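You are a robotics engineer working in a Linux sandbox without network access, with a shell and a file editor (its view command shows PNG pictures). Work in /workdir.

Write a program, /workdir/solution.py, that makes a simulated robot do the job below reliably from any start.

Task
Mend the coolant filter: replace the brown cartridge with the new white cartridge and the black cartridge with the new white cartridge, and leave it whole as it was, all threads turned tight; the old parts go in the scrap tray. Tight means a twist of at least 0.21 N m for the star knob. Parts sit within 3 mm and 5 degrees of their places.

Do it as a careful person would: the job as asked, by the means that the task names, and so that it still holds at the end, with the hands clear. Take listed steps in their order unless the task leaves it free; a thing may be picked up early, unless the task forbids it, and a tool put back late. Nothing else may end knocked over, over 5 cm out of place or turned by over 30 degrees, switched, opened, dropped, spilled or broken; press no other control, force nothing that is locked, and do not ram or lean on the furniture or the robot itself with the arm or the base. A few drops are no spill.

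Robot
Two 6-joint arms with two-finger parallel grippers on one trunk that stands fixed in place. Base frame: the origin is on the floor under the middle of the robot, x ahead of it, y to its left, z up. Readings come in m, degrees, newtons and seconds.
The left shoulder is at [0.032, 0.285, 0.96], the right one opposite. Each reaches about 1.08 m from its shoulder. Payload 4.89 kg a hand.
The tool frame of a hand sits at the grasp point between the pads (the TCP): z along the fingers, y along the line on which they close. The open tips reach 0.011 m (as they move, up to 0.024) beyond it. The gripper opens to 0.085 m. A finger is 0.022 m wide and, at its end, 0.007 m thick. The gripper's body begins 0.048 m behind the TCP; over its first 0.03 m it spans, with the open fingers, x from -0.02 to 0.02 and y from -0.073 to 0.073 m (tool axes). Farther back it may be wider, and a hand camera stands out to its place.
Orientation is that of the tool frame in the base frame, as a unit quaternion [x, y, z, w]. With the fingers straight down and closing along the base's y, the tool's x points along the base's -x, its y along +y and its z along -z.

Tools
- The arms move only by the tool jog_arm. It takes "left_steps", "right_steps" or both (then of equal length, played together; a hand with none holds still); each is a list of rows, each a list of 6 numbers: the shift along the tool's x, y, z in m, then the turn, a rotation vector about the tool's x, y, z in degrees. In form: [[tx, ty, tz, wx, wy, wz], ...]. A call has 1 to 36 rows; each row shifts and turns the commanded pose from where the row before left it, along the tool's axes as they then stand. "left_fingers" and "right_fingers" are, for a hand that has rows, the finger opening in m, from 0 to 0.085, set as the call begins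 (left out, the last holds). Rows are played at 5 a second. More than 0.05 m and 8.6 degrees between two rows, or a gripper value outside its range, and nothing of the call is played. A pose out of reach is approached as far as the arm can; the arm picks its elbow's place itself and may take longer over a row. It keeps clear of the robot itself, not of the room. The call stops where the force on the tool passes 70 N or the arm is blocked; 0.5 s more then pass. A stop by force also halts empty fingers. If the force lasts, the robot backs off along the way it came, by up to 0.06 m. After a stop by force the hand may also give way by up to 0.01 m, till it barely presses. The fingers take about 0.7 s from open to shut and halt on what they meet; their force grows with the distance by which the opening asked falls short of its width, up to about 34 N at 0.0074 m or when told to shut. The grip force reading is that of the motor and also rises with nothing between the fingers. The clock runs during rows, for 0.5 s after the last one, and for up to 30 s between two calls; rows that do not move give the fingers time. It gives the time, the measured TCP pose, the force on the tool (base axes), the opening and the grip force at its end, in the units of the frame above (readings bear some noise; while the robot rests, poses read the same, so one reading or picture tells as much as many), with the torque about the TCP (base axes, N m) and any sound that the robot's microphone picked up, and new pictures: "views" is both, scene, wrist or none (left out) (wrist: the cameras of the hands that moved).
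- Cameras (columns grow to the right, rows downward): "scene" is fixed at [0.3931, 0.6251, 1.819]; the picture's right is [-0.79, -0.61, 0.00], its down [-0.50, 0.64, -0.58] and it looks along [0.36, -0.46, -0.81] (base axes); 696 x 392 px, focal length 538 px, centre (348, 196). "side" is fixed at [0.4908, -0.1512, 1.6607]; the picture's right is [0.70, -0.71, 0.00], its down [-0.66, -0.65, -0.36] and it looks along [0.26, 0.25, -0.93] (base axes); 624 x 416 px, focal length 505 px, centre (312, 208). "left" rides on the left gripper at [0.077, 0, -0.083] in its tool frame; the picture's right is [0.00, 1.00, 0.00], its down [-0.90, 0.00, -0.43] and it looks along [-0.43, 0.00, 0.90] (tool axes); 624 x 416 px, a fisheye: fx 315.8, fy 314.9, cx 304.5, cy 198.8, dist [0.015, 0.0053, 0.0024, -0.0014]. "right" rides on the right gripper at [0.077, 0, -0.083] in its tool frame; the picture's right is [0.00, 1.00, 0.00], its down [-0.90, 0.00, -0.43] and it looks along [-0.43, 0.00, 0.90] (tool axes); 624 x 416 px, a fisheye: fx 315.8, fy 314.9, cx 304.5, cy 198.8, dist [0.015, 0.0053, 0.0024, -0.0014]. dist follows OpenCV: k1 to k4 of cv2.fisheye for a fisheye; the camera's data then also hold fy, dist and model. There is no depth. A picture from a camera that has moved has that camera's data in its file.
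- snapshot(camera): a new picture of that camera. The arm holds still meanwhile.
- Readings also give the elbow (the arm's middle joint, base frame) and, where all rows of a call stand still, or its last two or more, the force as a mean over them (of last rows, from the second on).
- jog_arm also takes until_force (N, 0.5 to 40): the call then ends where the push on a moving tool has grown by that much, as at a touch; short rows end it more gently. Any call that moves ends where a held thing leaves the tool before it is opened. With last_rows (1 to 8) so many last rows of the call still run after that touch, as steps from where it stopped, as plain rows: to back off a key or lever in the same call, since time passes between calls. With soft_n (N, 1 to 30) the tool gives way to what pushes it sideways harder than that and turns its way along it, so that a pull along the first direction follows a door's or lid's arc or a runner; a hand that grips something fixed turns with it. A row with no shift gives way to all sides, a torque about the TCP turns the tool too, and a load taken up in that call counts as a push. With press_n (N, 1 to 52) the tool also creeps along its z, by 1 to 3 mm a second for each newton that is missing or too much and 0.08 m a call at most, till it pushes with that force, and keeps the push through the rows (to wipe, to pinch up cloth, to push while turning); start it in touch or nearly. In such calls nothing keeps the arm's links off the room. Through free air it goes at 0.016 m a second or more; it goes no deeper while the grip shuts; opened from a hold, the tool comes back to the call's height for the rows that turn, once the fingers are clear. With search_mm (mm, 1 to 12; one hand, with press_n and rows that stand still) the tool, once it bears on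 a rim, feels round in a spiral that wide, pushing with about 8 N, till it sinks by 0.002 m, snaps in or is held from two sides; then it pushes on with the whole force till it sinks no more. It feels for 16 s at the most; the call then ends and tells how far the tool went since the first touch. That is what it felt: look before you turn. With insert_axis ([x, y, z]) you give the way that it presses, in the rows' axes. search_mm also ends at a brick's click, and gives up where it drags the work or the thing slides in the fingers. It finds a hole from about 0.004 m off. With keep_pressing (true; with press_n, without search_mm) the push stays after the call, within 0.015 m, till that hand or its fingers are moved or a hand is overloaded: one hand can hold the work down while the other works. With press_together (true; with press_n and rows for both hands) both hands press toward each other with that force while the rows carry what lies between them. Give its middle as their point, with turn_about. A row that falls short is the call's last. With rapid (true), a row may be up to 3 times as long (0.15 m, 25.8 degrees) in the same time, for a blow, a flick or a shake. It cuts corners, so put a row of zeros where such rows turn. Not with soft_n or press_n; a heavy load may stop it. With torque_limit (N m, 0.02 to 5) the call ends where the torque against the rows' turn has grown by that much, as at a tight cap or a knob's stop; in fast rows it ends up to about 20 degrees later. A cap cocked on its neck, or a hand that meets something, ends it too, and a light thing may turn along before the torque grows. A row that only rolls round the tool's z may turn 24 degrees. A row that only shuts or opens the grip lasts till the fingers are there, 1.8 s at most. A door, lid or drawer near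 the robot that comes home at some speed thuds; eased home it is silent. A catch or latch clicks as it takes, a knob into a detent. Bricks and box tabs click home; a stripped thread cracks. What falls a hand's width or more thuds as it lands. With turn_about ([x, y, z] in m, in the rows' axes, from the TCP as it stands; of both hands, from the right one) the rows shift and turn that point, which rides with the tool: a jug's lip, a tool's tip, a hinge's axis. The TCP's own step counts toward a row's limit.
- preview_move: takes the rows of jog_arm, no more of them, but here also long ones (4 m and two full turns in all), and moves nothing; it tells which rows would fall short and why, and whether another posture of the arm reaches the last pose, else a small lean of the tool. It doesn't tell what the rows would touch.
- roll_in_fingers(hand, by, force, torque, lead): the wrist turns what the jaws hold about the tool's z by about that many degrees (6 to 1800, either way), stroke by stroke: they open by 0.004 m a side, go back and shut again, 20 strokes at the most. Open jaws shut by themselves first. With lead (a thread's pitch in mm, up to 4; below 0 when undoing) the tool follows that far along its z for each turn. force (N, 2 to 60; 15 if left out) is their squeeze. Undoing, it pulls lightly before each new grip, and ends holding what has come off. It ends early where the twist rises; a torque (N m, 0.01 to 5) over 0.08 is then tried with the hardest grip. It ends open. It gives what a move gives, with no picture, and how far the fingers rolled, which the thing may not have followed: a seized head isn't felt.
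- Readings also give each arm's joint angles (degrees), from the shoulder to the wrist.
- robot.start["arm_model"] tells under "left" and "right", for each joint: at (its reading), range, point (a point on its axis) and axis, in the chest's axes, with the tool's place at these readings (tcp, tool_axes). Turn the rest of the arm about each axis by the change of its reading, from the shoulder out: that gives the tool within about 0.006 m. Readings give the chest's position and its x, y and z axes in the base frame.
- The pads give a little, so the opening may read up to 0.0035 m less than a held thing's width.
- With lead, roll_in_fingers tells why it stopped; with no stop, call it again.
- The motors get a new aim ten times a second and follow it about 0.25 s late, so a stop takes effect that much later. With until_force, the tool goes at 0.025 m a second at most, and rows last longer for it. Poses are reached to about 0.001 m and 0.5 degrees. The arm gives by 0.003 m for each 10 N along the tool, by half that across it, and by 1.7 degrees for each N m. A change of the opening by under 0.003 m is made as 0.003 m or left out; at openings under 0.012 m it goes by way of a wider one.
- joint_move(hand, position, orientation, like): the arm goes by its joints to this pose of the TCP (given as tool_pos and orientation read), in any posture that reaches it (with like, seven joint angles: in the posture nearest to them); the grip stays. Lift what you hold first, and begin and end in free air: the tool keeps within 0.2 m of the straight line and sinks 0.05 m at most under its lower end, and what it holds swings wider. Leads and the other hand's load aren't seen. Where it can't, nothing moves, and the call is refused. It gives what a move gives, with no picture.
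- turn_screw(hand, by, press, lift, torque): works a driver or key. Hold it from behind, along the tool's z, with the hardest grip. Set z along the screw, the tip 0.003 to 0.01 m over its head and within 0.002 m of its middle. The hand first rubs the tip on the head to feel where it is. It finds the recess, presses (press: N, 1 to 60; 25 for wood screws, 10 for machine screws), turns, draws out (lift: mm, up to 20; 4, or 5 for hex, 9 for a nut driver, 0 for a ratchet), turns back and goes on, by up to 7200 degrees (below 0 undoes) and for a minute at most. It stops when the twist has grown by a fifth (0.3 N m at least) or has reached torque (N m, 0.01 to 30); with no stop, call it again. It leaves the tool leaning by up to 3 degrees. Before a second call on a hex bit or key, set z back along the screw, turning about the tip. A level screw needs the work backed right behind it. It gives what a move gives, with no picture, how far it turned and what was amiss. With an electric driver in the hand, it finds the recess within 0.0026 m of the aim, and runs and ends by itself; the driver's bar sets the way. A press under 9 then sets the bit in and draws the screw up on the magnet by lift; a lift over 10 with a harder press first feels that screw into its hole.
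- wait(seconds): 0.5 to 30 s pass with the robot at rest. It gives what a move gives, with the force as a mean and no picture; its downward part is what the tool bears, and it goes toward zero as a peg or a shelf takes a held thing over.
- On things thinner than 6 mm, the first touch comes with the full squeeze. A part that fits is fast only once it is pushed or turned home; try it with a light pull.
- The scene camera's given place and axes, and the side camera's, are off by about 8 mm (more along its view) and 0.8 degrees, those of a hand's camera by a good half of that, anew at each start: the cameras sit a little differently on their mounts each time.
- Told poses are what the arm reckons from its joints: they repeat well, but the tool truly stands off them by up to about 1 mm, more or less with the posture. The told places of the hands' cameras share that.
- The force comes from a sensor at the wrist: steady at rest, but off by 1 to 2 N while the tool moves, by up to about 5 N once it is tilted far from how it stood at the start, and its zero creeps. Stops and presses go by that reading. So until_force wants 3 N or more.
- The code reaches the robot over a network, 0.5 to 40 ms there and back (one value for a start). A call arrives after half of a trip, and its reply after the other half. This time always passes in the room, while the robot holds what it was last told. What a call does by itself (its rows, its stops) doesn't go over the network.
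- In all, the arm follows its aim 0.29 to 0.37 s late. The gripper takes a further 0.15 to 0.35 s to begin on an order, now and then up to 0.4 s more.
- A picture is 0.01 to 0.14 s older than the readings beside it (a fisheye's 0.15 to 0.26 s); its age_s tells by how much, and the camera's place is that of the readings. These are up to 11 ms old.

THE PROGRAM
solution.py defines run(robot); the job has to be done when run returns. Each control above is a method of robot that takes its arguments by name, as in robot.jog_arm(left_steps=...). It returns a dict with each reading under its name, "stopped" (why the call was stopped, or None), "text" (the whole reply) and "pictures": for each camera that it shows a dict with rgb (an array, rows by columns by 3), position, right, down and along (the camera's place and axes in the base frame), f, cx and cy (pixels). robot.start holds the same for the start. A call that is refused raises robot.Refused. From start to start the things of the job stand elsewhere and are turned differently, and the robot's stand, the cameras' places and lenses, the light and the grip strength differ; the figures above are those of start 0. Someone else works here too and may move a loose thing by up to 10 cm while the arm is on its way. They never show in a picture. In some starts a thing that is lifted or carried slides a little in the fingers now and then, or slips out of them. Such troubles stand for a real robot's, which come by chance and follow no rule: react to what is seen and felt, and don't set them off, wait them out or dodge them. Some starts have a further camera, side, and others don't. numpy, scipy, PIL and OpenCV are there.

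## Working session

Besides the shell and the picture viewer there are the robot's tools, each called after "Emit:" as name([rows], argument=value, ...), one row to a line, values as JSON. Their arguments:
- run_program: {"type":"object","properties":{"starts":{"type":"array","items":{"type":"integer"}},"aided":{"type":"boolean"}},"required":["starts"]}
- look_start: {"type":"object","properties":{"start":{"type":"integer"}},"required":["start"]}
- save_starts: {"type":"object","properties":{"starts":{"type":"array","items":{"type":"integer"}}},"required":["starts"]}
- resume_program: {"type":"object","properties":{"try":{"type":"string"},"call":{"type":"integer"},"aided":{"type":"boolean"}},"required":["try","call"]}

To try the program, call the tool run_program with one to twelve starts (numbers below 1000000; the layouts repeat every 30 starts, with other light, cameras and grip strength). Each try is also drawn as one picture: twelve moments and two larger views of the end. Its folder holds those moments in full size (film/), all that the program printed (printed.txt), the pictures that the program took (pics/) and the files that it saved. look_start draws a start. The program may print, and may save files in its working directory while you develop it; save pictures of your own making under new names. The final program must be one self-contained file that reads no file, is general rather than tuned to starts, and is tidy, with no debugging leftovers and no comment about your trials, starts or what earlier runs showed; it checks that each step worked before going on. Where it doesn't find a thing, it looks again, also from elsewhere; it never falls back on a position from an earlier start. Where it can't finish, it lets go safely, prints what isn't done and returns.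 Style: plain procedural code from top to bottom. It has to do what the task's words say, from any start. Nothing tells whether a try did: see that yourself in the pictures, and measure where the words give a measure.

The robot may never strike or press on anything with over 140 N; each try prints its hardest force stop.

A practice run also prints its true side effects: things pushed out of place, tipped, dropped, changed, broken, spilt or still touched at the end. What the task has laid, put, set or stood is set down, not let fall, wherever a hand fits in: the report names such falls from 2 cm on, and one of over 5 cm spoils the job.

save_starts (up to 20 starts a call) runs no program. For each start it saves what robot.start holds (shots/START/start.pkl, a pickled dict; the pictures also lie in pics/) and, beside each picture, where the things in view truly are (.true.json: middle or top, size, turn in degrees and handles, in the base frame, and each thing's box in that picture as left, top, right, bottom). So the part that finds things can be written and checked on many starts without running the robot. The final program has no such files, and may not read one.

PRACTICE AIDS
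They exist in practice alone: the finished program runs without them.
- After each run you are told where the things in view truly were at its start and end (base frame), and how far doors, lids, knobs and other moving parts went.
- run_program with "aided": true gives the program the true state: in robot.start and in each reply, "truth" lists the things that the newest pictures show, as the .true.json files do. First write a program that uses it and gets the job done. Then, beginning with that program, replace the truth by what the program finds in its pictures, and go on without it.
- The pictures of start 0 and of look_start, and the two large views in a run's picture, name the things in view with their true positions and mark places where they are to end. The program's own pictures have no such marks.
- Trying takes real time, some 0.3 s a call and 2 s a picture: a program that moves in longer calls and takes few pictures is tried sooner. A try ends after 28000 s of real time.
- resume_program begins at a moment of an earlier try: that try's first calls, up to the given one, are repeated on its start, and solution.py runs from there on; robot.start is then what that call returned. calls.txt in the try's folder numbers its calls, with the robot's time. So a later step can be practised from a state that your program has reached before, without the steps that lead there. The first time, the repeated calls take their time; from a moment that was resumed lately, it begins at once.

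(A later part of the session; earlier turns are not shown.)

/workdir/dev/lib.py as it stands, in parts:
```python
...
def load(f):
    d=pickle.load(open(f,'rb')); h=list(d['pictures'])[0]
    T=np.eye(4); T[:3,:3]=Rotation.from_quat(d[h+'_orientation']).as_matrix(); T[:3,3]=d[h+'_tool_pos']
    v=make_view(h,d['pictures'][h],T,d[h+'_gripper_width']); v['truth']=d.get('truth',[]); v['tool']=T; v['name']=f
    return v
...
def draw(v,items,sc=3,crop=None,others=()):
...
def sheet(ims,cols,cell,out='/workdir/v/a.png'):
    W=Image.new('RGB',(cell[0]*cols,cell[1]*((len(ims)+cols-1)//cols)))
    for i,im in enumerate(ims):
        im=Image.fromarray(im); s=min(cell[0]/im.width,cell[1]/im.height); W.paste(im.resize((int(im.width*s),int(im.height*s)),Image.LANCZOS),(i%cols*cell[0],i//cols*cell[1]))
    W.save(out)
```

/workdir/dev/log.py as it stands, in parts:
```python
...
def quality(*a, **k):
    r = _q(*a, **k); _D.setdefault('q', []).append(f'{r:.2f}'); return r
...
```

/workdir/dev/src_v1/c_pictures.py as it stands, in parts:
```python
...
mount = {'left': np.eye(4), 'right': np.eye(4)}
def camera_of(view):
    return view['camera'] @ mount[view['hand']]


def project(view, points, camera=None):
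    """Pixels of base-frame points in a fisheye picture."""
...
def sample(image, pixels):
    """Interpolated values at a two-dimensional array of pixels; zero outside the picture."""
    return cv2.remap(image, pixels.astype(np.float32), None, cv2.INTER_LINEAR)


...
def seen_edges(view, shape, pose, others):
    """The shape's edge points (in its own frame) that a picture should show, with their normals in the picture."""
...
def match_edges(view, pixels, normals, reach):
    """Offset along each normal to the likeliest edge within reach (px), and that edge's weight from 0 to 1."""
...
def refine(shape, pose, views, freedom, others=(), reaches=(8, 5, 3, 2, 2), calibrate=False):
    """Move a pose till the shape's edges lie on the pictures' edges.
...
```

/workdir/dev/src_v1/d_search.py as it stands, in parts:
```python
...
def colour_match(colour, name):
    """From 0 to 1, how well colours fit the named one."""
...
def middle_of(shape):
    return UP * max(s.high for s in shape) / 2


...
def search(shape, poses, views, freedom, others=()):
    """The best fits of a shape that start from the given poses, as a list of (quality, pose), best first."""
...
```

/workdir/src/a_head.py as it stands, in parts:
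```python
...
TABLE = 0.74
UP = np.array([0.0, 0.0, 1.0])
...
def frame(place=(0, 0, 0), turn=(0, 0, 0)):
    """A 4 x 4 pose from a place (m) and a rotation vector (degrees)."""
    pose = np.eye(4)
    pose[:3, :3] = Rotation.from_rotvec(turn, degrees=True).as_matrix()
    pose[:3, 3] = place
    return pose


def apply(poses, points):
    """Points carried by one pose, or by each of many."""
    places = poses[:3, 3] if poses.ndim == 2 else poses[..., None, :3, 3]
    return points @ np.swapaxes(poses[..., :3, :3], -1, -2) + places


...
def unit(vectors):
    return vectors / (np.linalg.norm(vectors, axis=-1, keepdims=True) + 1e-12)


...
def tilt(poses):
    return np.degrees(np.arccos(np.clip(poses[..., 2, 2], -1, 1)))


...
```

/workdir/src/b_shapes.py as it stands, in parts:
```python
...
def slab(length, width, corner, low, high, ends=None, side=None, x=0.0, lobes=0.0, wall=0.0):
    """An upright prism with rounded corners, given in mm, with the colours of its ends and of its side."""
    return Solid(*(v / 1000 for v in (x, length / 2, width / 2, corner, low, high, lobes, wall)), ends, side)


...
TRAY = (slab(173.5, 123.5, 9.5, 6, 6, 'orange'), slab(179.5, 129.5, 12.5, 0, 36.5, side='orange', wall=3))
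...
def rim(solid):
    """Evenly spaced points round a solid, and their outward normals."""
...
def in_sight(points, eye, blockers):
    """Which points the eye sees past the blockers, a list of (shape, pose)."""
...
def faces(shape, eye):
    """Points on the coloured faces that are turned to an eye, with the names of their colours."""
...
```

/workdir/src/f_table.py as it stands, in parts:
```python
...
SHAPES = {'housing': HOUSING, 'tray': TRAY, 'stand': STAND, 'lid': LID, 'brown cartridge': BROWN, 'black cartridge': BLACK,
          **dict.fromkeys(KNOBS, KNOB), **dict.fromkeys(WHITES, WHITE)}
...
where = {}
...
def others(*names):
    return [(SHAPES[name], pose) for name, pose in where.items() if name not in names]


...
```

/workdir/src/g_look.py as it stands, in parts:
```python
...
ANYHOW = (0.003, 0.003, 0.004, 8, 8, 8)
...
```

Emit:
run_program(starts=[1,5,7,26,28,10,14,20,29,12], aided=true)

```text
start 1: the program ran to its end; ended at 655 s after 264 calls; force stops 0; side effects: none; picture: runs/016_start1/film.png
truly, at the start (base frame, m): filter housing middle [0.868, 0.011, 0.793], turned -65.0 degrees; white cartridge middle [0.763, 0.295, 0.788], turned -121.0 degrees; white cartridge middle [0.828, 0.256, 0.788], turned -121.0 degrees; filter lid middle [0.868, 0.011, 0.835], turned -65.0 degrees; star knob middle [0.838, 0.076, 0.848], turned -65.0 degrees; star knob middle [0.898, -0.054, 0.848], turned -65.0 degrees; scrap tray top [0.855, -0.209, 0.746], turned -84.0 degrees; cartridge stand middle [0.796, 0.275, 0.749], turned -121.0 degrees; scrap tray middle [0.855, -0.209, 0.759], turned -84.0 degrees
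truly, at the end (base frame, m): filter housing middle [0.868, 0.011, 0.793], turned -65.0 degrees; white cartridge middle [0.763, 0.295, 0.788], turned -121.0 degrees; white cartridge middle [0.828, 0.256, 0.788], turned -121.0 degrees; filter lid middle [0.728, -0.01, 0.753], turned -75.0 degrees; star knob middle [0.799, 0.158, 0.755], turned 60.0 degrees; star knob middle [0.82, -0.113, 0.755], turned 60.0 degrees; brown cartridge middle [0.833, -0.211, 0.768], turned 6.0 degrees; black cartridge middle [0.882, -0.018, 0.799], turned -65.0 degrees; scrap tray top [0.855, -0.209, 0.746], turned -84.0 degrees; blue hose plug middle [0.678, 0.51, 0.747], turned 170.0 degrees; yellow hose plug middle [0.706, 0.51, 0.747], turned 170.0 degrees; blue hose plug middle [0.734, 0.51, 0.747], turned 170.0 degrees; cartridge stand middle [0.796, 0.275, 0.749], turned -121.0 degrees; yellow hose plug middle [0.762, 0.51, 0.747], turned 170.0 degrees; blue hose plug middle [0.79, 0.51, 0.747], turned 170.0 degrees; yellow hose plug middle [0.818, 0.51, 0.747], turned 170.0 degrees
Stopped: the brown cartridge cannot be found. Not done: replace the brown cartridge, replace the black cartrid

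start 5: the program ran to its end; ended at 642 s after 251 calls; force stops 0; side effects: none; picture: runs/016_start5/film.png
truly, at the start (base frame, m): filter housing middle [0.891, 0.084, 0.793], turned -100.0 degrees; white cartridge middle [0.864, 0.333, 0.788], turned -117.0 degrees; white cartridge middle [0.932, 0.299, 0.788], turned -117.0 degrees; filter lid middle [0.891, 0.084, 0.835], turned -100.0 degrees; star knob middle [0.903, 0.155, 0.848], turned -100.0 degrees; star knob middle [0.878, 0.013, 0.848], turned -100.0 degrees; scrap tray top [0.909, -0.151, 0.746], turned -84.0 degrees
truly, at the end (base frame, m): filter housing middle [0.89, 0.084, 0.793], turned -100.0 degrees; white cartridge middle [0.864, 0.333, 0.788], turned -117.0 degrees; white cartridge middle [0.932, 0.299, 0.788], turned -117.0 degrees; filter lid middle [0.77, 0.145, 0.753], turned -90.0 degrees; star knob middle [0.844, 0.236, 0.755], turned 0.0 degrees; star knob middle [0.781, -0.047, 0.755], turned 30.0 degrees; black cartridge middle [0.885, 0.052, 0.799], turned -100.0 degrees; scrap tray top [0.909, -0.151, 0.746], turned -84.0 degrees; blue hose plug middle [0.728, 0.56, 0.747], turned 170.0 degrees; yellow hose plug middle [0.756, 0.56, 0.747], turned 170.0 degrees; blue hose plug middle [0.784, 0.56, 0.747], turned 170.0 degrees; yellow hose plug middle [0.812, 0.56, 0.747], turned 170.0 degrees; cartridge stand middle [0.898, 0.316, 0.749], turned -117.0 degrees
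Stopped: the brown cartridge cannot be found. Not done: replace the brown cartridge, replace the black cartrid

start 7: the program ran to its end; ended at 712 s after 277 calls; force stops 0; side effects: none; picture: runs/016_start7/film.png
truly, at the start (base frame, m): filter housing middle [0.865, 0.005, 0.793], turned -69.0 degrees; white cartridge middle [0.811, 0.225, 0.788], turned -111.0 degrees; white cartridge middle [0.882, 0.198, 0.788], turned -111.0 degrees; filter lid middle [0.865, 0.005, 0.835], turned -69.0 degrees; star knob middle [0.84, 0.072, 0.848], turned -69.0 degrees; star knob middle [0.891, -0.063, 0.848], turned -69.0 degrees; scrap tray top [0.812, -0.196, 0.746], turned -89.0 degrees; scrap tray middle [0.812, -0.196, 0.759], turned -89.0 degrees
truly, at the end (base frame, m): filter housing middle [0.865, 0.005, 0.793], turned -69.0 degrees; white cartridge middle [0.811, 0.225, 0.788], turned -111.0 degrees; white cartridge middle [0.882, 0.198, 0.788], turned -111.0 degrees; filter lid middle [0.944, 0.304, 0.753], turned -15.0 degrees; star knob middle [0.759, 0.132, 0.755], turned 30.0 degrees; star knob middle [0.772, -0.062, 0.755], turned 45.0 degrees; brown cartridge middle [0.794, -0.2, 0.768], turned 1.0 degrees; black cartridge middle [0.877, -0.025, 0.799], turned -69.0 degrees; scrap tray top [0.812, -0.196, 0.746], turned -89.0 degrees; blue hose plug middle [0.728, 0.46, 0.747], turned 170.0 degrees; yellow hose plug middle [0.756, 0.46, 0.747], turned 170.0 degrees; blue hose plug middle [0.784, 0.46, 0.747], turned 170.0 degrees; yellow hose plug middle [0.812, 0.46, 0.747], turned 170.0 degrees; blue hose plug middle [0.84, 0.46, 0.747], turned 170.0 degrees; scrap tray middle [0.812, -0.196, 0.759], turned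 -89.0 degrees; cartridge stand middle [0.847, 0.211, 0.749], turned -111.0 degrees
Stopped: the brown cartridge cannot be found. Not done: replace the brown cartridge, replace the black cartrid

start 26: the program ran to its end; ended at 657 s after 261 calls; force stops 0; side effects: none; picture: runs/016_start26/film.png
truly, at the start (base frame, m): filter housing middle [0.871, -0.077, 0.793], turned -51.0 degrees; white cartridge middle [0.833, 0.15, 0.788], turned -95.0 degrees; white cartridge middle [0.908, 0.143, 0.788], turned -95.0 degrees; filter lid middle [0.871, -0.077, 0.835], turned -51.0 degrees; star knob middle [0.826, -0.021, 0.848], turned -51.0 degrees; star knob middle [0.916, -0.134, 0.848], turned -51.0 degrees; scrap tray top [0.807, -0.279, 0.746], turned -96.0 degrees; scrap tray middle [0.807, -0.279, 0.759], turned -96.0 degrees; blue hose plug middle [0.678, 0.41, 0.747], turned 170.0 degrees; yellow hose plug middle [0.706, 0.41, 0.747], turned 170.0 degrees
truly, at the end (base frame, m): filter housing middle [0.871, -0.078, 0.793], turned -51.0 degrees; white cartridge middle [0.833, 0.15, 0.788], turned -95.0 degrees; white cartridge middle [0.908, 0.143, 0.788], turned -95.0 degrees; filter lid middle [0.731, -0.097, 0.753], turned -75.0 degrees; star knob middle [0.767, 0.039, 0.755], turned 90.0 degrees; star knob middle [0.956, -0.214, 0.755], turned 90.0 degrees; brown cartridge middle [0.832, -0.283, 0.768], turned -6.0 degrees; black cartridge middle [0.891, -0.103, 0.799], turned -51.0 degrees; scrap tray top [0.807, -0.279, 0.746], turned -96.0 degrees; blue hose plug middle [0.678, 0.41, 0.747], turned 170.0 degrees; yellow hose plug middle [0.706, 0.41, 0.747], turned 170.0 degrees; blue hose plug middle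 [0.734, 0.41, 0.747], turned 170.0 degrees; yellow hose plug middle [0.762, 0.41, 0.747], turned 170.0 degrees; blue hose plug middle [0.79, 0.41, 0.747], turned 170.0 degrees; scrap tray middle [0.807, -0.279, 0.759], turned -96.0 degrees; yellow hose plug middle [0.818, 0.41, 0.747], turned 170.0 degrees
Stopped: the brown cartridge cannot be found. Not done: replace the brown cartridge, replace the black cartrid

start 28: the program ran to its end; ended at 669 s after 269 calls; force stops 0; side effects: none; picture: runs/016_start28/film.png
truly, at the start (base frame, m): filter housing middle [0.797, 0.011, 0.793], turned -65.0 degrees; white cartridge middle [0.887, 0.279, 0.788], turned -100.0 degrees; white cartridge middle [0.962, 0.267, 0.788], turned -100.0 degrees; filter lid middle [0.797, 0.011, 0.835], turned -65.0 degrees; star knob middle [0.767, 0.076, 0.848], turned -65.0 degrees; star knob middle [0.827, -0.054, 0.848], turned -65.0 degrees; scrap tray top [0.851, -0.21, 0.746], turned -79.0 degrees; scrap tray middle [0.851, -0.21, 0.759], turned -79.0 degrees
truly, at the end (base frame, m): filter housing middle [0.797, 0.011, 0.793], turned -65.0 degrees; white cartridge middle [0.887, 0.279, 0.788], turned -100.0 degrees; white cartridge middle [0.962, 0.267, 0.788], turned -100.0 degrees; filter lid middle [0.897, 0.112, 0.753], turned -60.0 degrees; star knob middle [0.767, 0.176, 0.755], turned 45.0 degrees; star knob middle [0.749, -0.115, 0.755], turned 60.0 degrees; brown cartridge middle [0.832, -0.216, 0.768], turned 11.0 degrees; black cartridge middle [0.811, -0.018, 0.799], turned -65.0 degrees; scrap tray top [0.851, -0.21, 0.746], turned -79.0 degrees; blue hose plug middle [0.728, 0.51, 0.747], turned 170.0 degrees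; yellow hose plug middle [0.756, 0.51, 0.747], turned 170.0 degrees; blue hose plug middle [0.784, 0.51, 0.747], turned 170.0 degrees; yellow hose plug middle [0.812, 0.51, 0.747], turned 170.0 degrees; blue hose plug middle [0.84, 0.51, 0.747], turned 170.0 degrees; scrap tray middle [0.851, -0.21, 0.759], turned -79.0 degrees
Stopped: the brown cartridge cannot be found. Not done: replace the brown cartridge, replace the black cartrid

start 10: the program ran to its end; ended at 747 s after 307 calls; force stops 0; side effects: none; picture: runs/016_start10/film.png
truly, at the start (base frame, m): filter housing middle [0.692, 0.096, 0.793], turned -33.0 degrees; white cartridge middle [0.695, 0.297, 0.788], turned -64.0 degrees; white cartridge middle [0.763, 0.33, 0.788], turned -64.0 degrees; filter lid middle [0.692, 0.096, 0.835], turned -33.0 degrees; star knob middle [0.631, 0.135, 0.848], turned -33.0 degrees; star knob middle [0.753, 0.057, 0.848], turned -33.0 degrees; scrap tray top [0.664, -0.148, 0.746], turned -104.0 degrees; scrap tray middle [0.664, -0.148, 0.759], turned -104.0 degrees; cartridge stand middle [0.729, 0.313, 0.749], turned -64.0 degrees; blue hose plug middle [0.578, 0.56, 0.747], turned 170.0 degrees; yellow hose plug middle [0.606, 0.56, 0.747], turned 170.0 degrees; blue hose plug middle [0.634, 0.56, 0.747], turned 170.0 degrees; yellow hose plug middle [0.662, 0.56, 0.747], turned 170.0 degrees; blue hose plug middle [0.69, 0.56, 0.747], turned 170.0 degrees; yellow hose plug middle [0.718, 0.56, 0.747], turned 170.0 degrees; blue hose plug middle [0.746, 0.56, 0.747], turned 170.0 degrees
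truly, at the end (base frame, m): filter housing middle [0.692, 0.096, 0.793], turned -33.0 degrees; white cartridge middle [0.665, 0.113, 0.799], turned -78.0 degrees; white cartridge middle [0.763, 0.33, 0.788], turned -64.0 degrees; filter lid middle [0.67, 0.415, 0.753], turned 30.0 degrees; star knob middle [0.592, 0.235, 0.755], turned 105.0 degrees; star knob middle [0.792, -0.043, 0.755], turned 90.0 degrees; brown cartridge middle [0.618, -0.119, 0.787], turned -46.0 degrees; black cartridge middle [0.681, -0.148, 0.768], turned -14.0 degrees; scrap tray top [0.665, -0.148, 0.746], turned -104.0 degrees; cartridge stand middle [0.729, 0.313, 0.749], turned -64.0 degrees; blue hose plug middle [0.578, 0.56, 0.747], turned 170.0 degrees; yellow hose plug middle [0.606, 0.56, 0.747], turned 170.0 degrees; blue hose plug middle [0.634, 0.56, 0.747], turned 170.0 degrees; yellow hose plug middle [0.662, 0.56, 0.747], turned 170.0 degrees; scrap tray middle [0.665, -0.148, 0.759], turned -104.0 degrees; blue hose plug middle [0.69, 0.56, 0.747], turned 170.0 degrees
Stopped: the black cartridge cannot be found. Not done: replace the black cartridge, put the lid back, tighten

start 14: the program ran to its end; ended at 808 s after 321 calls; force stops 0; side effects: none; picture: runs/016_start14/film.png
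truly, at the start (base frame, m): filter housing middle [0.746, -0.084, 0.793], turned -49.0 degrees; white cartridge middle [0.794, 0.192, 0.788], turned -99.0 degrees; white cartridge middle [0.869, 0.179, 0.788], turned -99.0 degrees; filter lid middle [0.746, -0.084, 0.835], turned -49.0 degrees; star knob middle [0.699, -0.029, 0.848], turned -49.0 degrees; star knob middle [0.794, -0.138, 0.848], turned -49.0 degrees; scrap tray top [0.744, -0.304, 0.746], turned -102.0 degrees; scrap tray middle [0.744, -0.304, 0.759], turned -102.0 degrees; blue hose plug middle [0.628, 0.41, 0.747], turned 170.0 degrees; yellow hose plug middle [0.656, 0.41, 0.747], turned 170.0 degrees; blue hose plug middle [0.684, 0.41, 0.747], turned 170.0 degrees
truly, at the end (base frame, m): filter housing middle [0.746, -0.084, 0.793], turned -49.0 degrees; white cartridge middle [0.725, -0.06, 0.799], turned -122.0 degrees; white cartridge middle [0.869, 0.179, 0.788], turned -99.0 degrees; filter lid middle [0.666, 0.136, 0.753], turned -90.0 degrees; star knob middle [0.779, 0.051, 0.755], turned 75.0 degrees; star knob middle [0.653, -0.158, 0.755], turned 60.0 degrees; brown cartridge middle [0.701, -0.275, 0.787], turned -59.0 degrees; black cartridge middle [0.762, -0.308, 0.768], turned -12.0 degrees; scrap tray top [0.744, -0.304, 0.746], turned -102.0 degrees; blue hose plug middle [0.628, 0.41, 0.747], turned 170.0 degrees; yellow hose plug middle [0.656, 0.41, 0.747], turned 170.0 degrees; blue hose plug middle [0.684, 0.41, 0.747], turned 170.0 degrees; yellow hose plug middle [0.712, 0.41, 0.747], turned 170.0 degrees; blue hose plug middle [0.74, 0.41, 0.747], turned 170.0 degrees; scrap tray middle [0.744, -0.304, 0.759], turned -102.0 degrees; yellow hose plug middle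 [0.768, 0.41, 0.747], turned 170.0 degrees
Stopped: the black cartridge cannot be found. Not done: replace the black cartridge, put the lid back, tighten

start 20: the program ran to its end; ended at 807 s after 327 calls; force stops 0; side effects: none; picture: runs/016_start20/film.png
truly, at the start (base frame, m): filter housing middle [0.761, -0.1, 0.793], turned -59.0 degrees; white cartridge middle [0.755, 0.191, 0.788], turned -114.0 degrees; white cartridge middle [0.824, 0.161, 0.788], turned -114.0 degrees; filter lid middle [0.761, -0.1, 0.835], turned -59.0 degrees; star knob middle [0.724, -0.038, 0.848], turned -59.0 degrees; star knob middle [0.797, -0.162, 0.848], turned -59.0 degrees; scrap tray top [0.791, -0.306, 0.746], turned -96.0 degrees; scrap tray middle [0.791, -0.306, 0.759], turned -96.0 degrees; blue hose plug middle [0.628, 0.41, 0.747], turned 170.0 degrees; cartridge stand middle [0.789, 0.176, 0.749], turned -114.0 degrees; yellow hose plug middle [0.656, 0.41, 0.747], turned 170.0 degrees; blue hose plug middle [0.684, 0.41, 0.747], turned 170.0 degrees; yellow hose plug middle [0.712, 0.41, 0.747], turned 170.0 degrees; blue hose plug middle [0.74, 0.41, 0.747], turned 170.0 degrees; yellow hose plug middle [0.768, 0.41, 0.747], turned 170.0 degrees
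truly, at the end (base frame, m): filter housing middle [0.761, -0.1, 0.793], turned -59.0 degrees; white cartridge middle [0.744, -0.072, 0.799], turned -134.0 degrees; white cartridge middle [0.824, 0.161, 0.788], turned -114.0 degrees; filter lid middle [0.721, 0.059, 0.753], turned 15.0 degrees; star knob middle [0.664, -0.157, 0.755], turned 60.0 degrees; star knob middle [0.658, -0.222, 0.755], turned 60.0 degrees; brown cartridge middle [0.749, -0.275, 0.787], turned -77.0 degrees; black cartridge middle [0.819, -0.308, 0.768], turned -6.0 degrees; scrap tray top [0.791, -0.306, 0.746], turned -96.0 degrees; blue hose plug middle [0.628, 0.41, 0.747], turned 170.0 degrees; yellow hose plug middle [0.656, 0.41, 0.747], turned 170.0 degrees; blue hose plug middle [0.684, 0.41, 0.747], turned 170.0 degrees; yellow hose plug middle [0.712, 0.41, 0.747], turned 170.0 degrees; blue hose plug middle [0.74, 0.41, 0.747], turned 170.0 degrees; yellow hose plug middle [0.768, 0.41, 0.747], turned 170.0 degrees; scrap tray middle [0.791, -0.306, 0.759], turned -96.0 degrees
Stopped: the black cartridge cannot be found. Not done: replace the black cartridge, put the lid back, tighten

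start 29: the program ran to its end; ended at 308 s after 142 calls; force stops 0; side effects: none; picture: runs/016_start29/film.png
truly, at the start (base frame, m): filter housing middle [0.842, 0.034, 0.793], turned -141.0 degrees; white cartridge middle [0.856, 0.208, 0.788], turned -92.0 degrees; white cartridge middle [0.932, 0.206, 0.788], turned -92.0 degrees; filter lid middle [0.842, 0.034, 0.835], turned -141.0 degrees; star knob middle [0.898, 0.079, 0.848], turned -141.0 degrees; star knob middle [0.786, -0.011, 0.848], turned -141.0 degrees; scrap tray top [0.875, -0.188, 0.746], turned -93.0 degrees; blue hose plug middle [0.728, 0.51, 0.747], turned 170.0 degrees; yellow hose plug middle [0.756, 0.51, 0.747], turned 170.0 degrees; blue hose plug middle [0.784, 0.51, 0.747], turned 170.0 degrees; scrap tray middle [0.875, -0.188, 0.759], turned -93.0 degrees; yellow hose plug middle [0.812, 0.51, 0.747], turned 170.0 degrees; blue hose plug middle [0.84, 0.51, 0.747], turned 170.0 degrees; yellow hose plug middle [0.868, 0.51, 0.747], turned 170.0 degrees; blue hose plug middle [0.896, 0.51, 0.747], turned 170.0 degrees; cartridge stand middle [0.894, 0.207, 0.749], turned -92.0 degrees
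truly, at the end (base frame, m): filter housing middle [0.842, 0.035, 0.793], turned -141.0 degrees; white cartridge middle [0.856, 0.208, 0.788], turned -92.0 degrees; white cartridge middle [0.932, 0.206, 0.788], turned -92.0 degrees; filter lid middle [0.842, 0.035, 0.835], turned -141.0 degrees; star knob middle [0.898, 0.081, 0.855], turned 76.0 degrees; star knob middle [0.747, -0.091, 0.755], turned -90.0 degrees; scrap tray top [0.875, -0.188, 0.746], turned -93.0 degrees; blue hose plug middle [0.728, 0.51, 0.747], turned 170.0 degrees; yellow hose plug middle [0.756, 0.51, 0.747], turned 170.0 degrees; blue hose plug middle [0.784, 0.51, 0.747], turned 170.0 degrees; yellow hose plug middle [0.812, 0.51, 0.747], turned 170.0 degrees; blue hose plug middle [0.84, 0.51, 0.747], turned 170.0 degrees
Stopped: there is no way to take the second knob to a free place. Not done: open the housing, replace the brow

start 12: the program ran to its end; ended at 691 s after 279 calls; force stops 0; side effects: none; picture: runs/016_start12/film.png
truly, at the start (base frame, m): filter housing middle [0.733, -0.035, 0.793], turned -53.0 degrees; white cartridge middle [0.74, 0.151, 0.788], turned -94.0 degrees; white cartridge middle [0.815, 0.146, 0.788], turned -94.0 degrees; filter lid middle [0.733, -0.035, 0.835], turned -53.0 degrees; star knob middle [0.69, 0.023, 0.848], turned -53.0 degrees; star knob middle [0.776, -0.093, 0.848], turned -53.0 degrees; scrap tray top [0.756, -0.251, 0.746], turned -77.0 degrees; cartridge stand middle [0.777, 0.148, 0.749], turned -94.0 degrees; scrap tray middle [0.756, -0.251, 0.759], turned -77.0 degrees; blue hose plug middle [0.628, 0.46, 0.747], turned 170.0 degrees; yellow hose plug middle [0.656, 0.46, 0.747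], turned 170.0 degrees; blue hose plug middle [0.684, 0.46, 0.747], turned 170.0 degrees; yellow hose plug middle [0.712, 0.46, 0.747], turned 170.0 degrees; blue hose plug middle [0.74, 0.46, 0.747], turned 170.0 degrees; yellow hose plug middle [0.768, 0.46, 0.747], turned 170.0 degrees; blue hose plug middle [0.796, 0.46, 0.747], turned 170.0 degrees
truly, at the end (base frame, m): filter housing middle [0.733, -0.034, 0.793], turned -53.0 degrees; white cartridge middle [0.74, 0.151, 0.788], turned -94.0 degrees; white cartridge middle [0.815, 0.146, 0.788], turned -94.0 degrees; filter lid middle [0.733, 0.264, 0.753], turned 0.0 degrees; star knob middle [0.651, 0.104, 0.755], turned 90.0 degrees; star knob middle [0.657, -0.13, 0.755], turned 60.0 degrees; brown cartridge middle [0.738, -0.258, 0.768], turned 13.0 degrees; black cartridge middle [0.752, -0.06, 0.799], turned -53.0 degrees; scrap tray top [0.756, -0.251, 0.746], turned -77.0 degrees; blue hose plug middle [0.628, 0.46, 0.747], turned 170.0 degrees; yellow hose plug middle [0.656, 0.46, 0.747], turned 170.0 degrees; blue hose plug middle [0.684, 0.46, 0.747], turned 170.0 degrees; yellow hose plug middle [0.712, 0.46, 0.747], turned 170.0 degrees; blue hose plug middle [0.74, 0.46, 0.747], turned 170.0 degrees; scrap tray middle [0.756, -0.251, 0.759], turned -77.0 degrees; yellow hose plug middle [0.768, 0.46, 0.747], turned 170.0 degrees
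Stopped: the brown cartridge cannot be found. Not done: replace the brown cartridge, replace the black cartrid
```

```bash
cd /workdir && grep -n -A26 '> scrap brown' runs/016_start1/log.txt | cut -c1-215 | cut -d- -f2- | tail -22; echo; grep -A12 '> scrap brown' runs/016_start5/log.txt | cut -c1-215 | tail -7;  tail -5 runs/016_start29/log.txt | cut -c1-200
```

```text
 351.1 c170 .. r 6 {'until_force': 6} [0.8548 0.0390 0.8477 y-140.4 t175.1] F [0.1, -0.6, 0.4] Tz 0.01 w 0.0407 
 352.5 c171 . < take = True [0.8564 0.0400 0.7575 y-65.0 t0.0] ERR [ 1.4  0.  -0.5] Ty-65.0 Tt0 q 0.66 cpu0.3
 356.6 c172 . r 17 {'until_force': 8} [0.8541 0.0388 0.9313 y-140.4 t175.1] F [1.0, -0.7, -0.9] Tz 0.0 w 0.0156 
 356.6 c172 .  lift_clear brown cartridge r:0.016:[0.0004 -0.0015 0.0911 y-75.0 t175.0] = True [0.8548 0.0402 0.8402 y-65.3 t0.4] ERR [ 0.   0.  82.2] Ty-65.0 Tt0 q cpu0.0
 356.6 c172 . > carry brown cartridge r:0.016:[0.0004 -0.0015 0.0911 y-75.0 t175.0] T:tray:772
 356.6 c172 ..  plan brown cartridge T:tray:772 = (r:0.016:[0.0004 -0.0015 0.0911 y-75.0 t175.0],[0.8274 -0.1670 0.7765 y-75.0 t0.0])  q cpu0.0
 360.9 c174 ..  grip_as_seen brown cartridge r:0.016:[0.0004 -0.0015 0.0911 y-75.0 t175.0] = r:0.016:[0.0003 -0.0012 0.0896 y-75.0 t175.5] [0.8298 -0.1678 0.8183 y-74.6 t0.8] ERR [ 1.2  0.3 -0.7] Ty-75.0 Tt0 q 0
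 360.9 c174 ..  confirm tray (v19) = True [0.8588 -0.2095 0.7400 y5.8 t0.0] ERR [ 3.8 -0.5  0. ] Ty-84.0 Tt0 q 0.47 cpu0.1
 360.9 c174 . < carry = (r:0.016:[0.0003 -0.0012 0.0896 y-75.0 t175.5],[0.8289 -0.1644 0.7765 y-75.1 t0.0]) [0.8298 -0.1678 0.8183 y-74.6 t0.8] ERR [ 1.2  0.3 -0.7] Ty-75.0 Tt0 q 0.47 cpu0.3
 360.9 c174 . > set_down brown cartridge r:0.016:[0.0003 -0.0012 0.0896 y-75.0 t175.5] [0.8289 -0.1644 0.7765 y-75.1 t0.0]
 367.0 c180 .. r 10 {'until_force': 4} [0.8278 -0.1644 0.8666 y-150.1 t175.1] F [0.3, -0.5, 0.9] Tz 0.01 w 0.0156 stopped in row 5 (right hand): the force on the tool changed by as much as was asked; the command
 367.0 c180 ..  lower right 0.0260 = 0.0141  q cpu0.0
 370.2 c183 ..  confirm tray (v20) = True [0.8590 -0.2095 0.7400 y5.7 t0.0] ERR [ 4.  -0.5  0. ] Ty-84.0 Tt0 q 0.48 cpu0.1
 370.2 c183 ..  best_fit brown cartridge <3313> = (0.0034,[0.8622 -0.0737 0.7761 y-159.8 t0.0])  q 0.00 0.00 0.00 0.00 cpu1.0
 370.2 c183 ..  confirm brown cartridge (v20) = False [0.8292 -0.1644 0.7765 y-75.2 t0.0] ERR [-3.8 46.6 49.5] Ty6.0 Tt90 q 0.00 0.00 0.00 0.00 cpu1.1
 370.2 c183 .. > find brown cartridge
 383.5 c189 ...  confirm housing (v21,v22,v23) = True [0.8706 0.0111 0.7400 y-65.1 t0.0] ERR [2.6 0.1 0. ] Ty-65.0 Tt0 q 0.56 cpu0.4
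 383.5 c189 ...  confirm tray (v21,v22,v23) = True [0.8580 -0.2113 0.7400 y5.6 t0.0] ERR [ 3.  -2.3  0. ] Ty-84.0 Tt0 q 0.50 cpu0.2
 383.5 c189 ...  best_fit brown cartridge <137757> = (0.4122,[0.8302 -0.1717 0.7719 y82.1 t96.2])  q 0.41 0.35 0.28 0.35 cpu4.2
 383.5 c189 ... > inspect brown cartridge [0.8302 -0.1717 0.7719 y82.1 t96.2]
 398.9 c193 ....  best_fit brown cartridge <3000> = (0.2779,[0.8243 -0.1780 0.7840 y107.1 t119.2])  q 0.20 0.19 0.28 0.27 cpu0.9
 398.9 c193 ... < inspect = False  q 0.20 0.19 0.28 0.27 cpu1.3

 334.4 c159 . < take = True [0.8964 0.1164 0.7574 y80.0 t0.0] ERR [ 0.4  1.4 -0.6] Ty-100.0 Tt0 q 0.58 cpu0.4
 338.4 c160 . l 17 {'until_force': 8} [0.8894 0.1170 0.9331 y170.1 t159.9] F [0.3, -0.8, -1.8] Tz 0.08 w 0.0161 
 338.4 c160 .  lift_clear brown cartridge l:0.016:[0.0000 0.0072 0.0927 y90.0 t160.0] = True [0.8966 0.1158 0.8404 y80.1 t0.1] ERR [ 0.6  0.8 82.4] Ty-100.0 Tt0 q cpu0.0
 338.4 c160 . > carry brown cartridge l:0.016:[0.0000 0.0072 0.0927 y90.0 t160.0] T:tray:770
 338.4 c160 ..  plan brown cartridge T:tray:770 = (l:0.016:[0.0000 0.0072 0.0927 y90.0 t160.0],[0.8822 -0.1105 0.7765 y60.0 t0.0])  q cpu0.0
 342.6 c162 ..  grip_as_seen brown cartridge l:0.016:[0.0000 0.0072 0.0927 y90.0 t160.0] = l:0.016:[-0.0014 0.0062 0.0929 y89.9 t160.7] [0.8830 -0.1093 0.8173 y60.0 t1.0] ERR [ 0.6  1.3 -0.7] Ty-120.0 Tt0 q 0.33 0.3
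 342.6 c162 ..  best_fit tray <59634> = (0.3642,[0.9130 -0.1512 0.7377 y6.0 t0.0])  q 0.36 0.23 0.23 0.24 cpu0.8
 298.9 c138 ..  plan second knob T:None:1500 = None  q cpu0.0
 298.9 c138 ..  plan second knob T:None:1500 = None  q cpu0.0
Stopped: there is no way to take the second knob to a free place. Not done: open the housing, replace the brown cartridge, replace the black cartridge, put the lid back, tighten the first knob, tighte
 301.1 c139  l 31 {'until_force': 4} [0.8977 0.0802 0.8820 y-43.5 t179.9] F [1.6, -0.6, 0.3] Tz 0.02 w 0.0275 stopped in row 5 (left hand): the force on the tool changed by as much as was asked; the c
 301.1 c139   lower left 0.1349 = 0.1220  q cpu0.0
```

```bash
cd /workdir && cat > dev/t7.py <<'EOF'
exec(open('/workdir/dev/lib.py').read())
def state(f):
    d=pickle.load(open(f,'rb')); where.clear(); where.update(d['where']); mount.update(d['mount'])
def tpose(t,shape,flip=0):
    p=frame(turn=(t['yaw']+flip)*UP)@frame(turn=(0,t['tilt'],0)); p[:3,3]=np.array(t['centre'])-p[:3,:3]@middle_of(shape); return p
if __name__=='__main__':
  ims=[]
  for run,ids,name in (('016_start1',(21,22,23),'brown cartridge'),('016_start14',None,'black cartridge')):
    if ids is None:
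        import re; L=open(f'runs/{run}/log.txt').read(); ids=[int(x) for x in re.search(r'> find black.*?\(v(\d+),v(\d+),v(\d+)\)',L,re.S).groups()]
    fs=[f'runs/{run}/v{i:03d}.pkl' for i in ids]; state(fs[0]); V=[load(f) for f in fs]
    t=[t for v in V for t in v['truth'] if name in t['name'] and 'centre' in t][0]; print(t)
    for v in V:
        ims.append(draw(v,[(TRAY,where['tray'])],3,15))
  sheet(ims,3,(520,400))
EOF
python3 dev/t7.py
```

```text
{'name': 'brown cartridge', 'centre': [0.833, -0.211, 0.768], 'size': [0.042, 0.042, 0.082], 'yaw': 6.0, 'tilt': 90, 'foot_top_z': [0.744, 0.792]}
{'name': 'black cartridge', 'centre': [0.762, -0.308, 0.768], 'size': [0.042, 0.042, 0.082], 'yaw': -12.0, 'tilt': 90, 'foot_top_z': [0.738, 0.797]}
```

View /workdir/v/a.png

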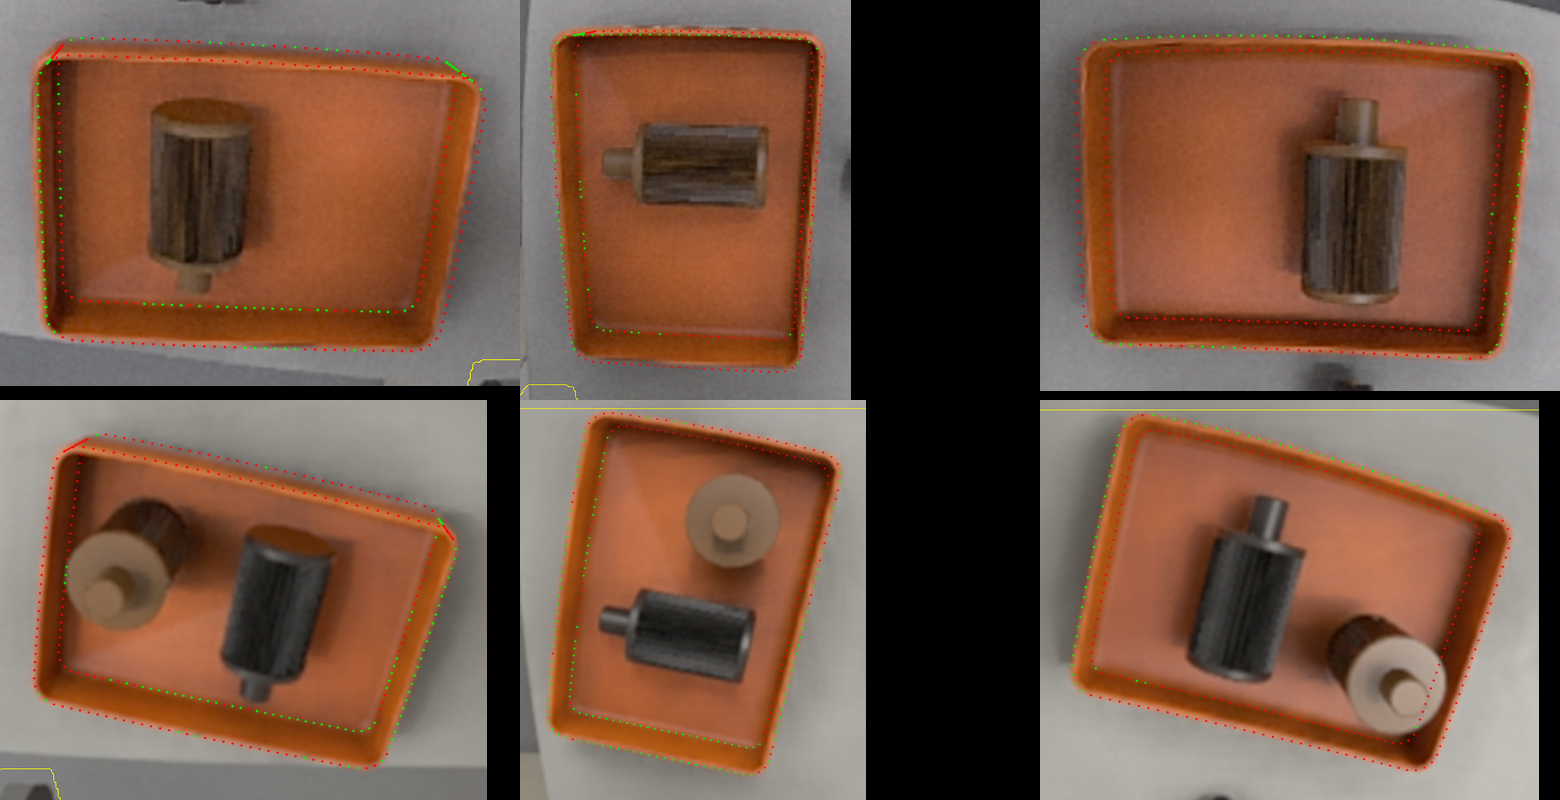

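```bash
cd /workdir && cat > dev/t8.py <<'EOF'
exec(open('/workdir/dev/t7.py').read().split("if __name__")[0])
import re
def parts(shape,pose,v,oth):
    P,N=seen_edges(v,shape,pose,oth); o,w=match_edges(v,project(v,apply(pose,P)),N,3); e=(np.minimum(2*w,1)*np.exp(-(o/1.2)**2)).mean()
    eye=camera_of(v)[:3,3]; p,names=faces(shape,apply(np.linalg.inv(pose),eye)); px=project(v,apply(pose,p))[None]
    seen=in_sight(apply(pose,p),eye,[(shape,pose),*oth])&(sample(v['clear'],px)[0]>.9); c=sample(v['colour'],px)[0]
    out=f'e{e:.2f}'
    for n in set(names):
        k=seen&(names==n)
        if k.any():
            L=c[k].mean(1); out+=f' {n}:{k.sum()}:{colour_match(c[k],n).mean():.2f} L{np.percentile(np.log(L+.05),[15,85]).round(1)} rg{np.percentile((c[k,0]-c[k,1])/(L+.15),[15,85]).round(2)} gb{np.percentile((c[k,1]-c[k,2])/(L+.15),[15,85]).round(2)}'
    return out
ims=[]
for run,name in (('016_start1','brown'),('016_start14','black'),('016_start12','brown'),('016_start20','black')):
    L=open(f'runs/{run}/log.txt').read(); ids=[int(x) for x in re.search(rf'> find {name}.*?\(v(\d+),v(\d+),v(\d+)\)',L,re.S).groups()]
    fs=[f'runs/{run}/v{i:03d}.pkl' for i in ids]; state(fs[0]); V=[load(f) for f in fs]; name+=' cartridge'; S=SHAPES[name]
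    t=[t for v in V for t in v['truth'] if name in t['name'] and 'centre' in t][0]
    best=max(((quality(S,p,V,others()),f,p) for f in (0,180) for p in [refine(S,tpose(t,S,f),V,ANYHOW,others())]),key=lambda x:x[0])
    p=best[2]; print(run,round(best[0],2),apply(p,middle_of(S))-t['centre'],tilt(p))
    for v in V: print('   ',parts(S,p,v,others()))
    ims+=[draw(v,[(S,p)],4,10) for v in V]
sheet(ims,6,(250,260))
EOF
python3 dev/t8.py
```

```text
016_start1 0.13 [-0.002 -0.002 -0.004] 90.38700941742636
    e0.37 umber:15:0.67 L[-1.4 -0.5] rg[0.26 0.76] gb[0.2  0.34] brown:10:0.33 L[-1.5 -0.6] rg[0.26 0.76] gb[0.16 0.35]
    e0.33 umber:15:0.67 L[-1.4 -0.6] rg[0.23 0.75] gb[0.17 0.35] brown:28:0.00 L[-0.6 -0.5] rg[0.75 0.78] gb[0.33 0.34]
    e0.31 umber:15:0.67 L[-1.6 -0.4] rg[0.23 0.61] gb[0.14 0.23] brown:12:0.53 L[-1.5 -1.2] rg[0.15 0.25] gb[0.08 0.17]
016_start14 0.15 [-0.004 -0.002 -0.002] 90.99103049867603
    e0.25 black:22:0.45 L[-1.5 -0.2] rg[0.01 0.69] gb[-0.01  0.3 ]
    e0.16 black:42:0.22 L[-1.3 -0.4] rg[0.01 0.7 ] gb[0.01 0.3 ]
    e0.43 black:85:0.73 L[-1.7 -1.4] rg[0.02 0.35] gb[-0.    0.13]
016_start12 0.1 [ 0.003 -0.002 -0.006] 99.76225340507443
    e0.21 umber:15:0.67 L[-1.5 -0.9] rg[0.23 0.72] gb[0.17 0.3 ] brown:28:0.00 L[-0.5 -0.5] rg[0.74 0.77] gb[0.33 0.33]
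    e0.36 umber:12:0.67 L[-1.4 -0.6] rg[0.2  0.75] gb[0.13 0.33] brown:61:0.47 L[-0.8 -0.7] rg[0.23 0.53] gb[0.13 0.24]
    e0.29 umber:15:0.64 L[-1.4 -0.7] rg[0.13 0.66] gb[0.07 0.27] brown:28:0.00 L[-0.5 -0.5] rg[0.69 0.7 ] gb[0.28 0.28]
016_start20 0.09 [ 0.003 -0.003 -0.005] 99.17112465286593
    e0.25 black:33:0.30 L[-1.4 -0.5] rg[-0.01  0.76] gb[-0.01  0.3 ]
    e0.51 black:72:0.29 L[-0.9 -0.5] rg[0.02 0.4 ] gb[-0.04  0.12]
    e0.27 black:43:0.23 L[-1.1 -0.5] rg[0.01 0.65] gb[-0.02  0.19]
```

```bash
cd /workdir && sed -i 's/for f in (0,180) for p/for f in (0,90,180,270) for p/' dev/t8.py && python3 dev/t8.py
```

```text
016_start1 0.34 [ 0.002  0.    -0.002] 89.53218569677762
    e0.66 umber:15:1.00 L[-1.6 -1.1] rg[0.22 0.28] gb[0.14 0.24] brown:28:0.00 L[-1.2 -1. ] rg[0.72 0.76] gb[0.39 0.45]
    e0.76 umber:15:1.00 L[-1.6 -1. ] rg[0.2  0.32] gb[0.1  0.26] brown:28:0.00 L[-0.7 -0.6] rg[0.58 0.61] gb[0.27 0.3 ]
    e0.58 umber:15:0.99 L[-1.6 -0.8] rg[0.16 0.27] gb[0.07 0.22] brown:45:0.77 L[-1.1 -0.6] rg[0.31 0.54] gb[0.17 0.29]
016_start14 0.29 [-0.     0.001 -0.002] 90.53957164429397
    e0.64 black:43:0.31 L[-1.6 -1.2] rg[0.01 0.8 ] gb[-0.01  0.42]
    e0.64 black:37:0.38 L[-1.5 -0.7] rg[0.   0.51] gb[-0.01  0.18]
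    e0.58 black:82:0.63 L[-1.3 -0.6] rg[0.02 0.29] gb[-0.02  0.08]
016_start12 0.38 [-0.001  0.    -0.003] 87.34589393736358
    e0.61 umber:15:1.00 L[-1.5 -1.1] rg[0.22 0.29] gb[0.16 0.25] brown:28:0.00 L[-1.1 -1. ] rg[0.72 0.76] gb[0.43 0.47]
    e0.70 umber:15:0.97 L[-1.3 -0.8] rg[0.23 0.33] gb[0.12 0.29] brown:28:0.00 L[-0.7 -0.6] rg[0.68 0.76] gb[0.32 0.42]
    e0.69 umber:15:1.00 L[-1.6 -0.9] rg[0.15 0.31] gb[0.1  0.24] brown:44:0.96 L[-0.9 -0.5] rg[0.28 0.45] gb[0.17 0.26]
016_start20 0.29 [ 0.    -0.    -0.002] 90.52043877892903
    e0.65 black:43:0.35 L[-1.7 -1.2] rg[0.01 0.77] gb[-0.02  0.39]
    e0.69 black:43:0.33 L[-1.4 -0.6] rg[0.   0.46] gb[-0.03  0.15]
    e0.58 black:82:0.62 L[-1.3 -0.6] rg[0.   0.28] gb[-0.02  0.08]
```

```bash
cd /workdir && cat > dev/t9.py <<'EOF'
exec(open('/workdir/dev/t7.py').read().split("if __name__")[0])
data=[]
for run in ('016_start10','016_start14','016_start12','016_start20','016_start28'):
    for f in sorted(glob.glob(f'runs/{run}/v*.pkl'))[8::3]:
        state(f); v=load(f); T=tr(v,'scrap tray')
        if not T: continue
        p=T[0]@frame(turn=90*UP); p[2,3]=TABLE; v['camera']=camera_of(v); 
        if np.linalg.norm((v['camera']-p)[:2,3])<0.2: data.append((v,p))
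mount.update(left=np.eye(4),right=np.eye(4)); print(len(data))
ds=np.arange(-2,11,1.0); print('   z',*[f'{d:4.0f}' for d in ds])
for z in (0,2,4,6,8,12,30,32,34,36,38,40):
    row=[]
    for d in ds:
        s=slab(180-2*d,130-2*d,10,z,z); ring,n=rim(s); ring=ring+s.low*UP; sc=[]
        for v,p in data:
            px=project(v,apply(p,ring)); al=project(v,apply(p,ring+0.001*np.cross(UP,n)))-px; k=sample(v['clear'],px[None])[0]>.9
            if k.sum()>5:
                o,w=match_edges(v,px[k],unit(al[k][:,::-1]*[1,-1]),2); sc.append(w*np.exp(-(o/0.8)**2))
        row.append(np.concatenate(sc).mean())
    print(f'{z:4d}',*[f'{r*100:4.0f}' for r in row])
EOF
python3 dev/t9.py; for s in 1 5 7 26 28 10 14 20 29 12; do echo -n "$s: "; grep 'confirm housing' runs/016_start$s/log.txt | head -9 | grep -o 'ERR \[[^]]*\]' | sed 's/ERR//; s/ *-*0\. *\]/]/' | tr -s ' ' | tr -d '\n'; echo; done; grep -c slipped runs/016*/log.txt | tr '\n' ' '; grep -h grip_as_seen runs/016*/log.txt | awk '{for(i=1;i<=NF;i++) if($i ~ /^0\.0[0-9]+$/ && $(i+1) ~ /^y/) printf "%s ", $i; print ""}' | awk '{d=($2-$1)*1000; if (d>2.5||d<-2.5) print $0}' | head
```

```text
40
   z   -2   -1    0    1    2    3    4    5    6    7    8    9   10
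   0   13   19   20   20   20   17   17   16   16   15   12   10    8
   2   13   18   18   18   21   20   16   15   19   17   13    9    8
   4   11   17   18   16   20   20   17   15   19   20   16   10    7
   6   12   17   18   14   18   19   17   15   19   21   19   12    8
   8   11   18   19   13   14   19   16   17   18   21   20   15   10
  12   13   16   21   15   15   17    8   11   19   24   20   13   13
  30   22   27   26   16   15   16   10   11   14   15   11   10    9
  32   21   32   30   21   17   16    9    9   14   14   11   10    9
  34   13   34   38   25   23   17    7    8   12   13   11   11    9
  36    4   16   41   34   32   23    7    6    9   11   10   11   10
  38    4    9   22   29   41   38   13    7    8    9    9   10   11
  40    6    8   16   18   28   39   29   16    9    8    7    8   10
1:  [1. 0.4] [ 1.4 -0.1] [1.2 1.] [1.1 0.7] [2. 0.2] [2.6 0.1] [1.3 0.4] [1.9 0.7]
5:  [0.4 0.8] [0.9 0.3] [ 1.5 0.8] [1.3 1.] [1.7 0.6] [ 0.8 -0.2] [1.3 1.] [1.3 0.7] [0.7 0.7]
7:  [ 0.8 -1.2] [ 0.9 -1.1] [ 1. -1.4] [ 1.3 -1.] [ 0.5 -0.5] [ 1.7 -0.8] [ 1.1 -1.1] [ 1.5 -1.3]
26:  [ 0.4 -1.5] [ 0.7 -0.4] [ 1.3 -0.3] [ 0.8 -0.2] [ 1. -0.2] [ 1.3 -0.3] [ 1.7 -0.4] [0.9 0.6]
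28:  [-1.2 -1.] [-0.7 -0.2] [-1.5 -1.2] [-1. -0.9] [-0.3 0.4] [-0.9 0.3] [-0.6 0.7] [-1.2 -0.9] [-0.5 -1.4]
10:  [-0.8 -1.9] [-1.3 -1.7] [-0.7 -1.6] [-0.9 -1.5] [-0.2 -0.7] [-0.9 -1.6] [-0.6 -1.4] [ 0. -0.6] [ 0.8 -0.4]
14:  [-0.4 0.4] [-0.6 0.4] [-0.8 0.3] [-0.7 0.5] [-0.4 0.7] [-1. 0.1] [-0.9 -0.] [-0.4 1.] [-0.4 0.7]
20:  [-0.8 -0.] [-1.1 -0.3] [-1.2 -0.5] [-0.6 0.2] [-0.6 0.4] [-1.3 -0.5] [-1.2 -0.6] [-0.7 0.4] [-1.2 0.1]
29:  [ 1. -0.3] [0. 0.4]
12:  [-0.8 1.4] [-0.5 0.9] [-1.2 1.3] [-0.9 -0.3] [-0.9 -0.2] [-0.2 0.4] [-0.4 0.4] [ 0.2 -0.1] [-1.3 -0.3]
runs/016_start1/log.txt:0 runs/016_start10/log.txt:0 runs/016_start12/log.txt:0 runs/016_start14/log.txt:0 runs/016_start20/log.txt:0 runs/016_start26/log.txt:0 runs/016_start28/log.txt:0 runs/016_start29/log.txt:0 runs/016_start5/log.txt:0 runs/016_start7/log.txt:0 0.0205 0.0232 
0.0205 0.0267 
```

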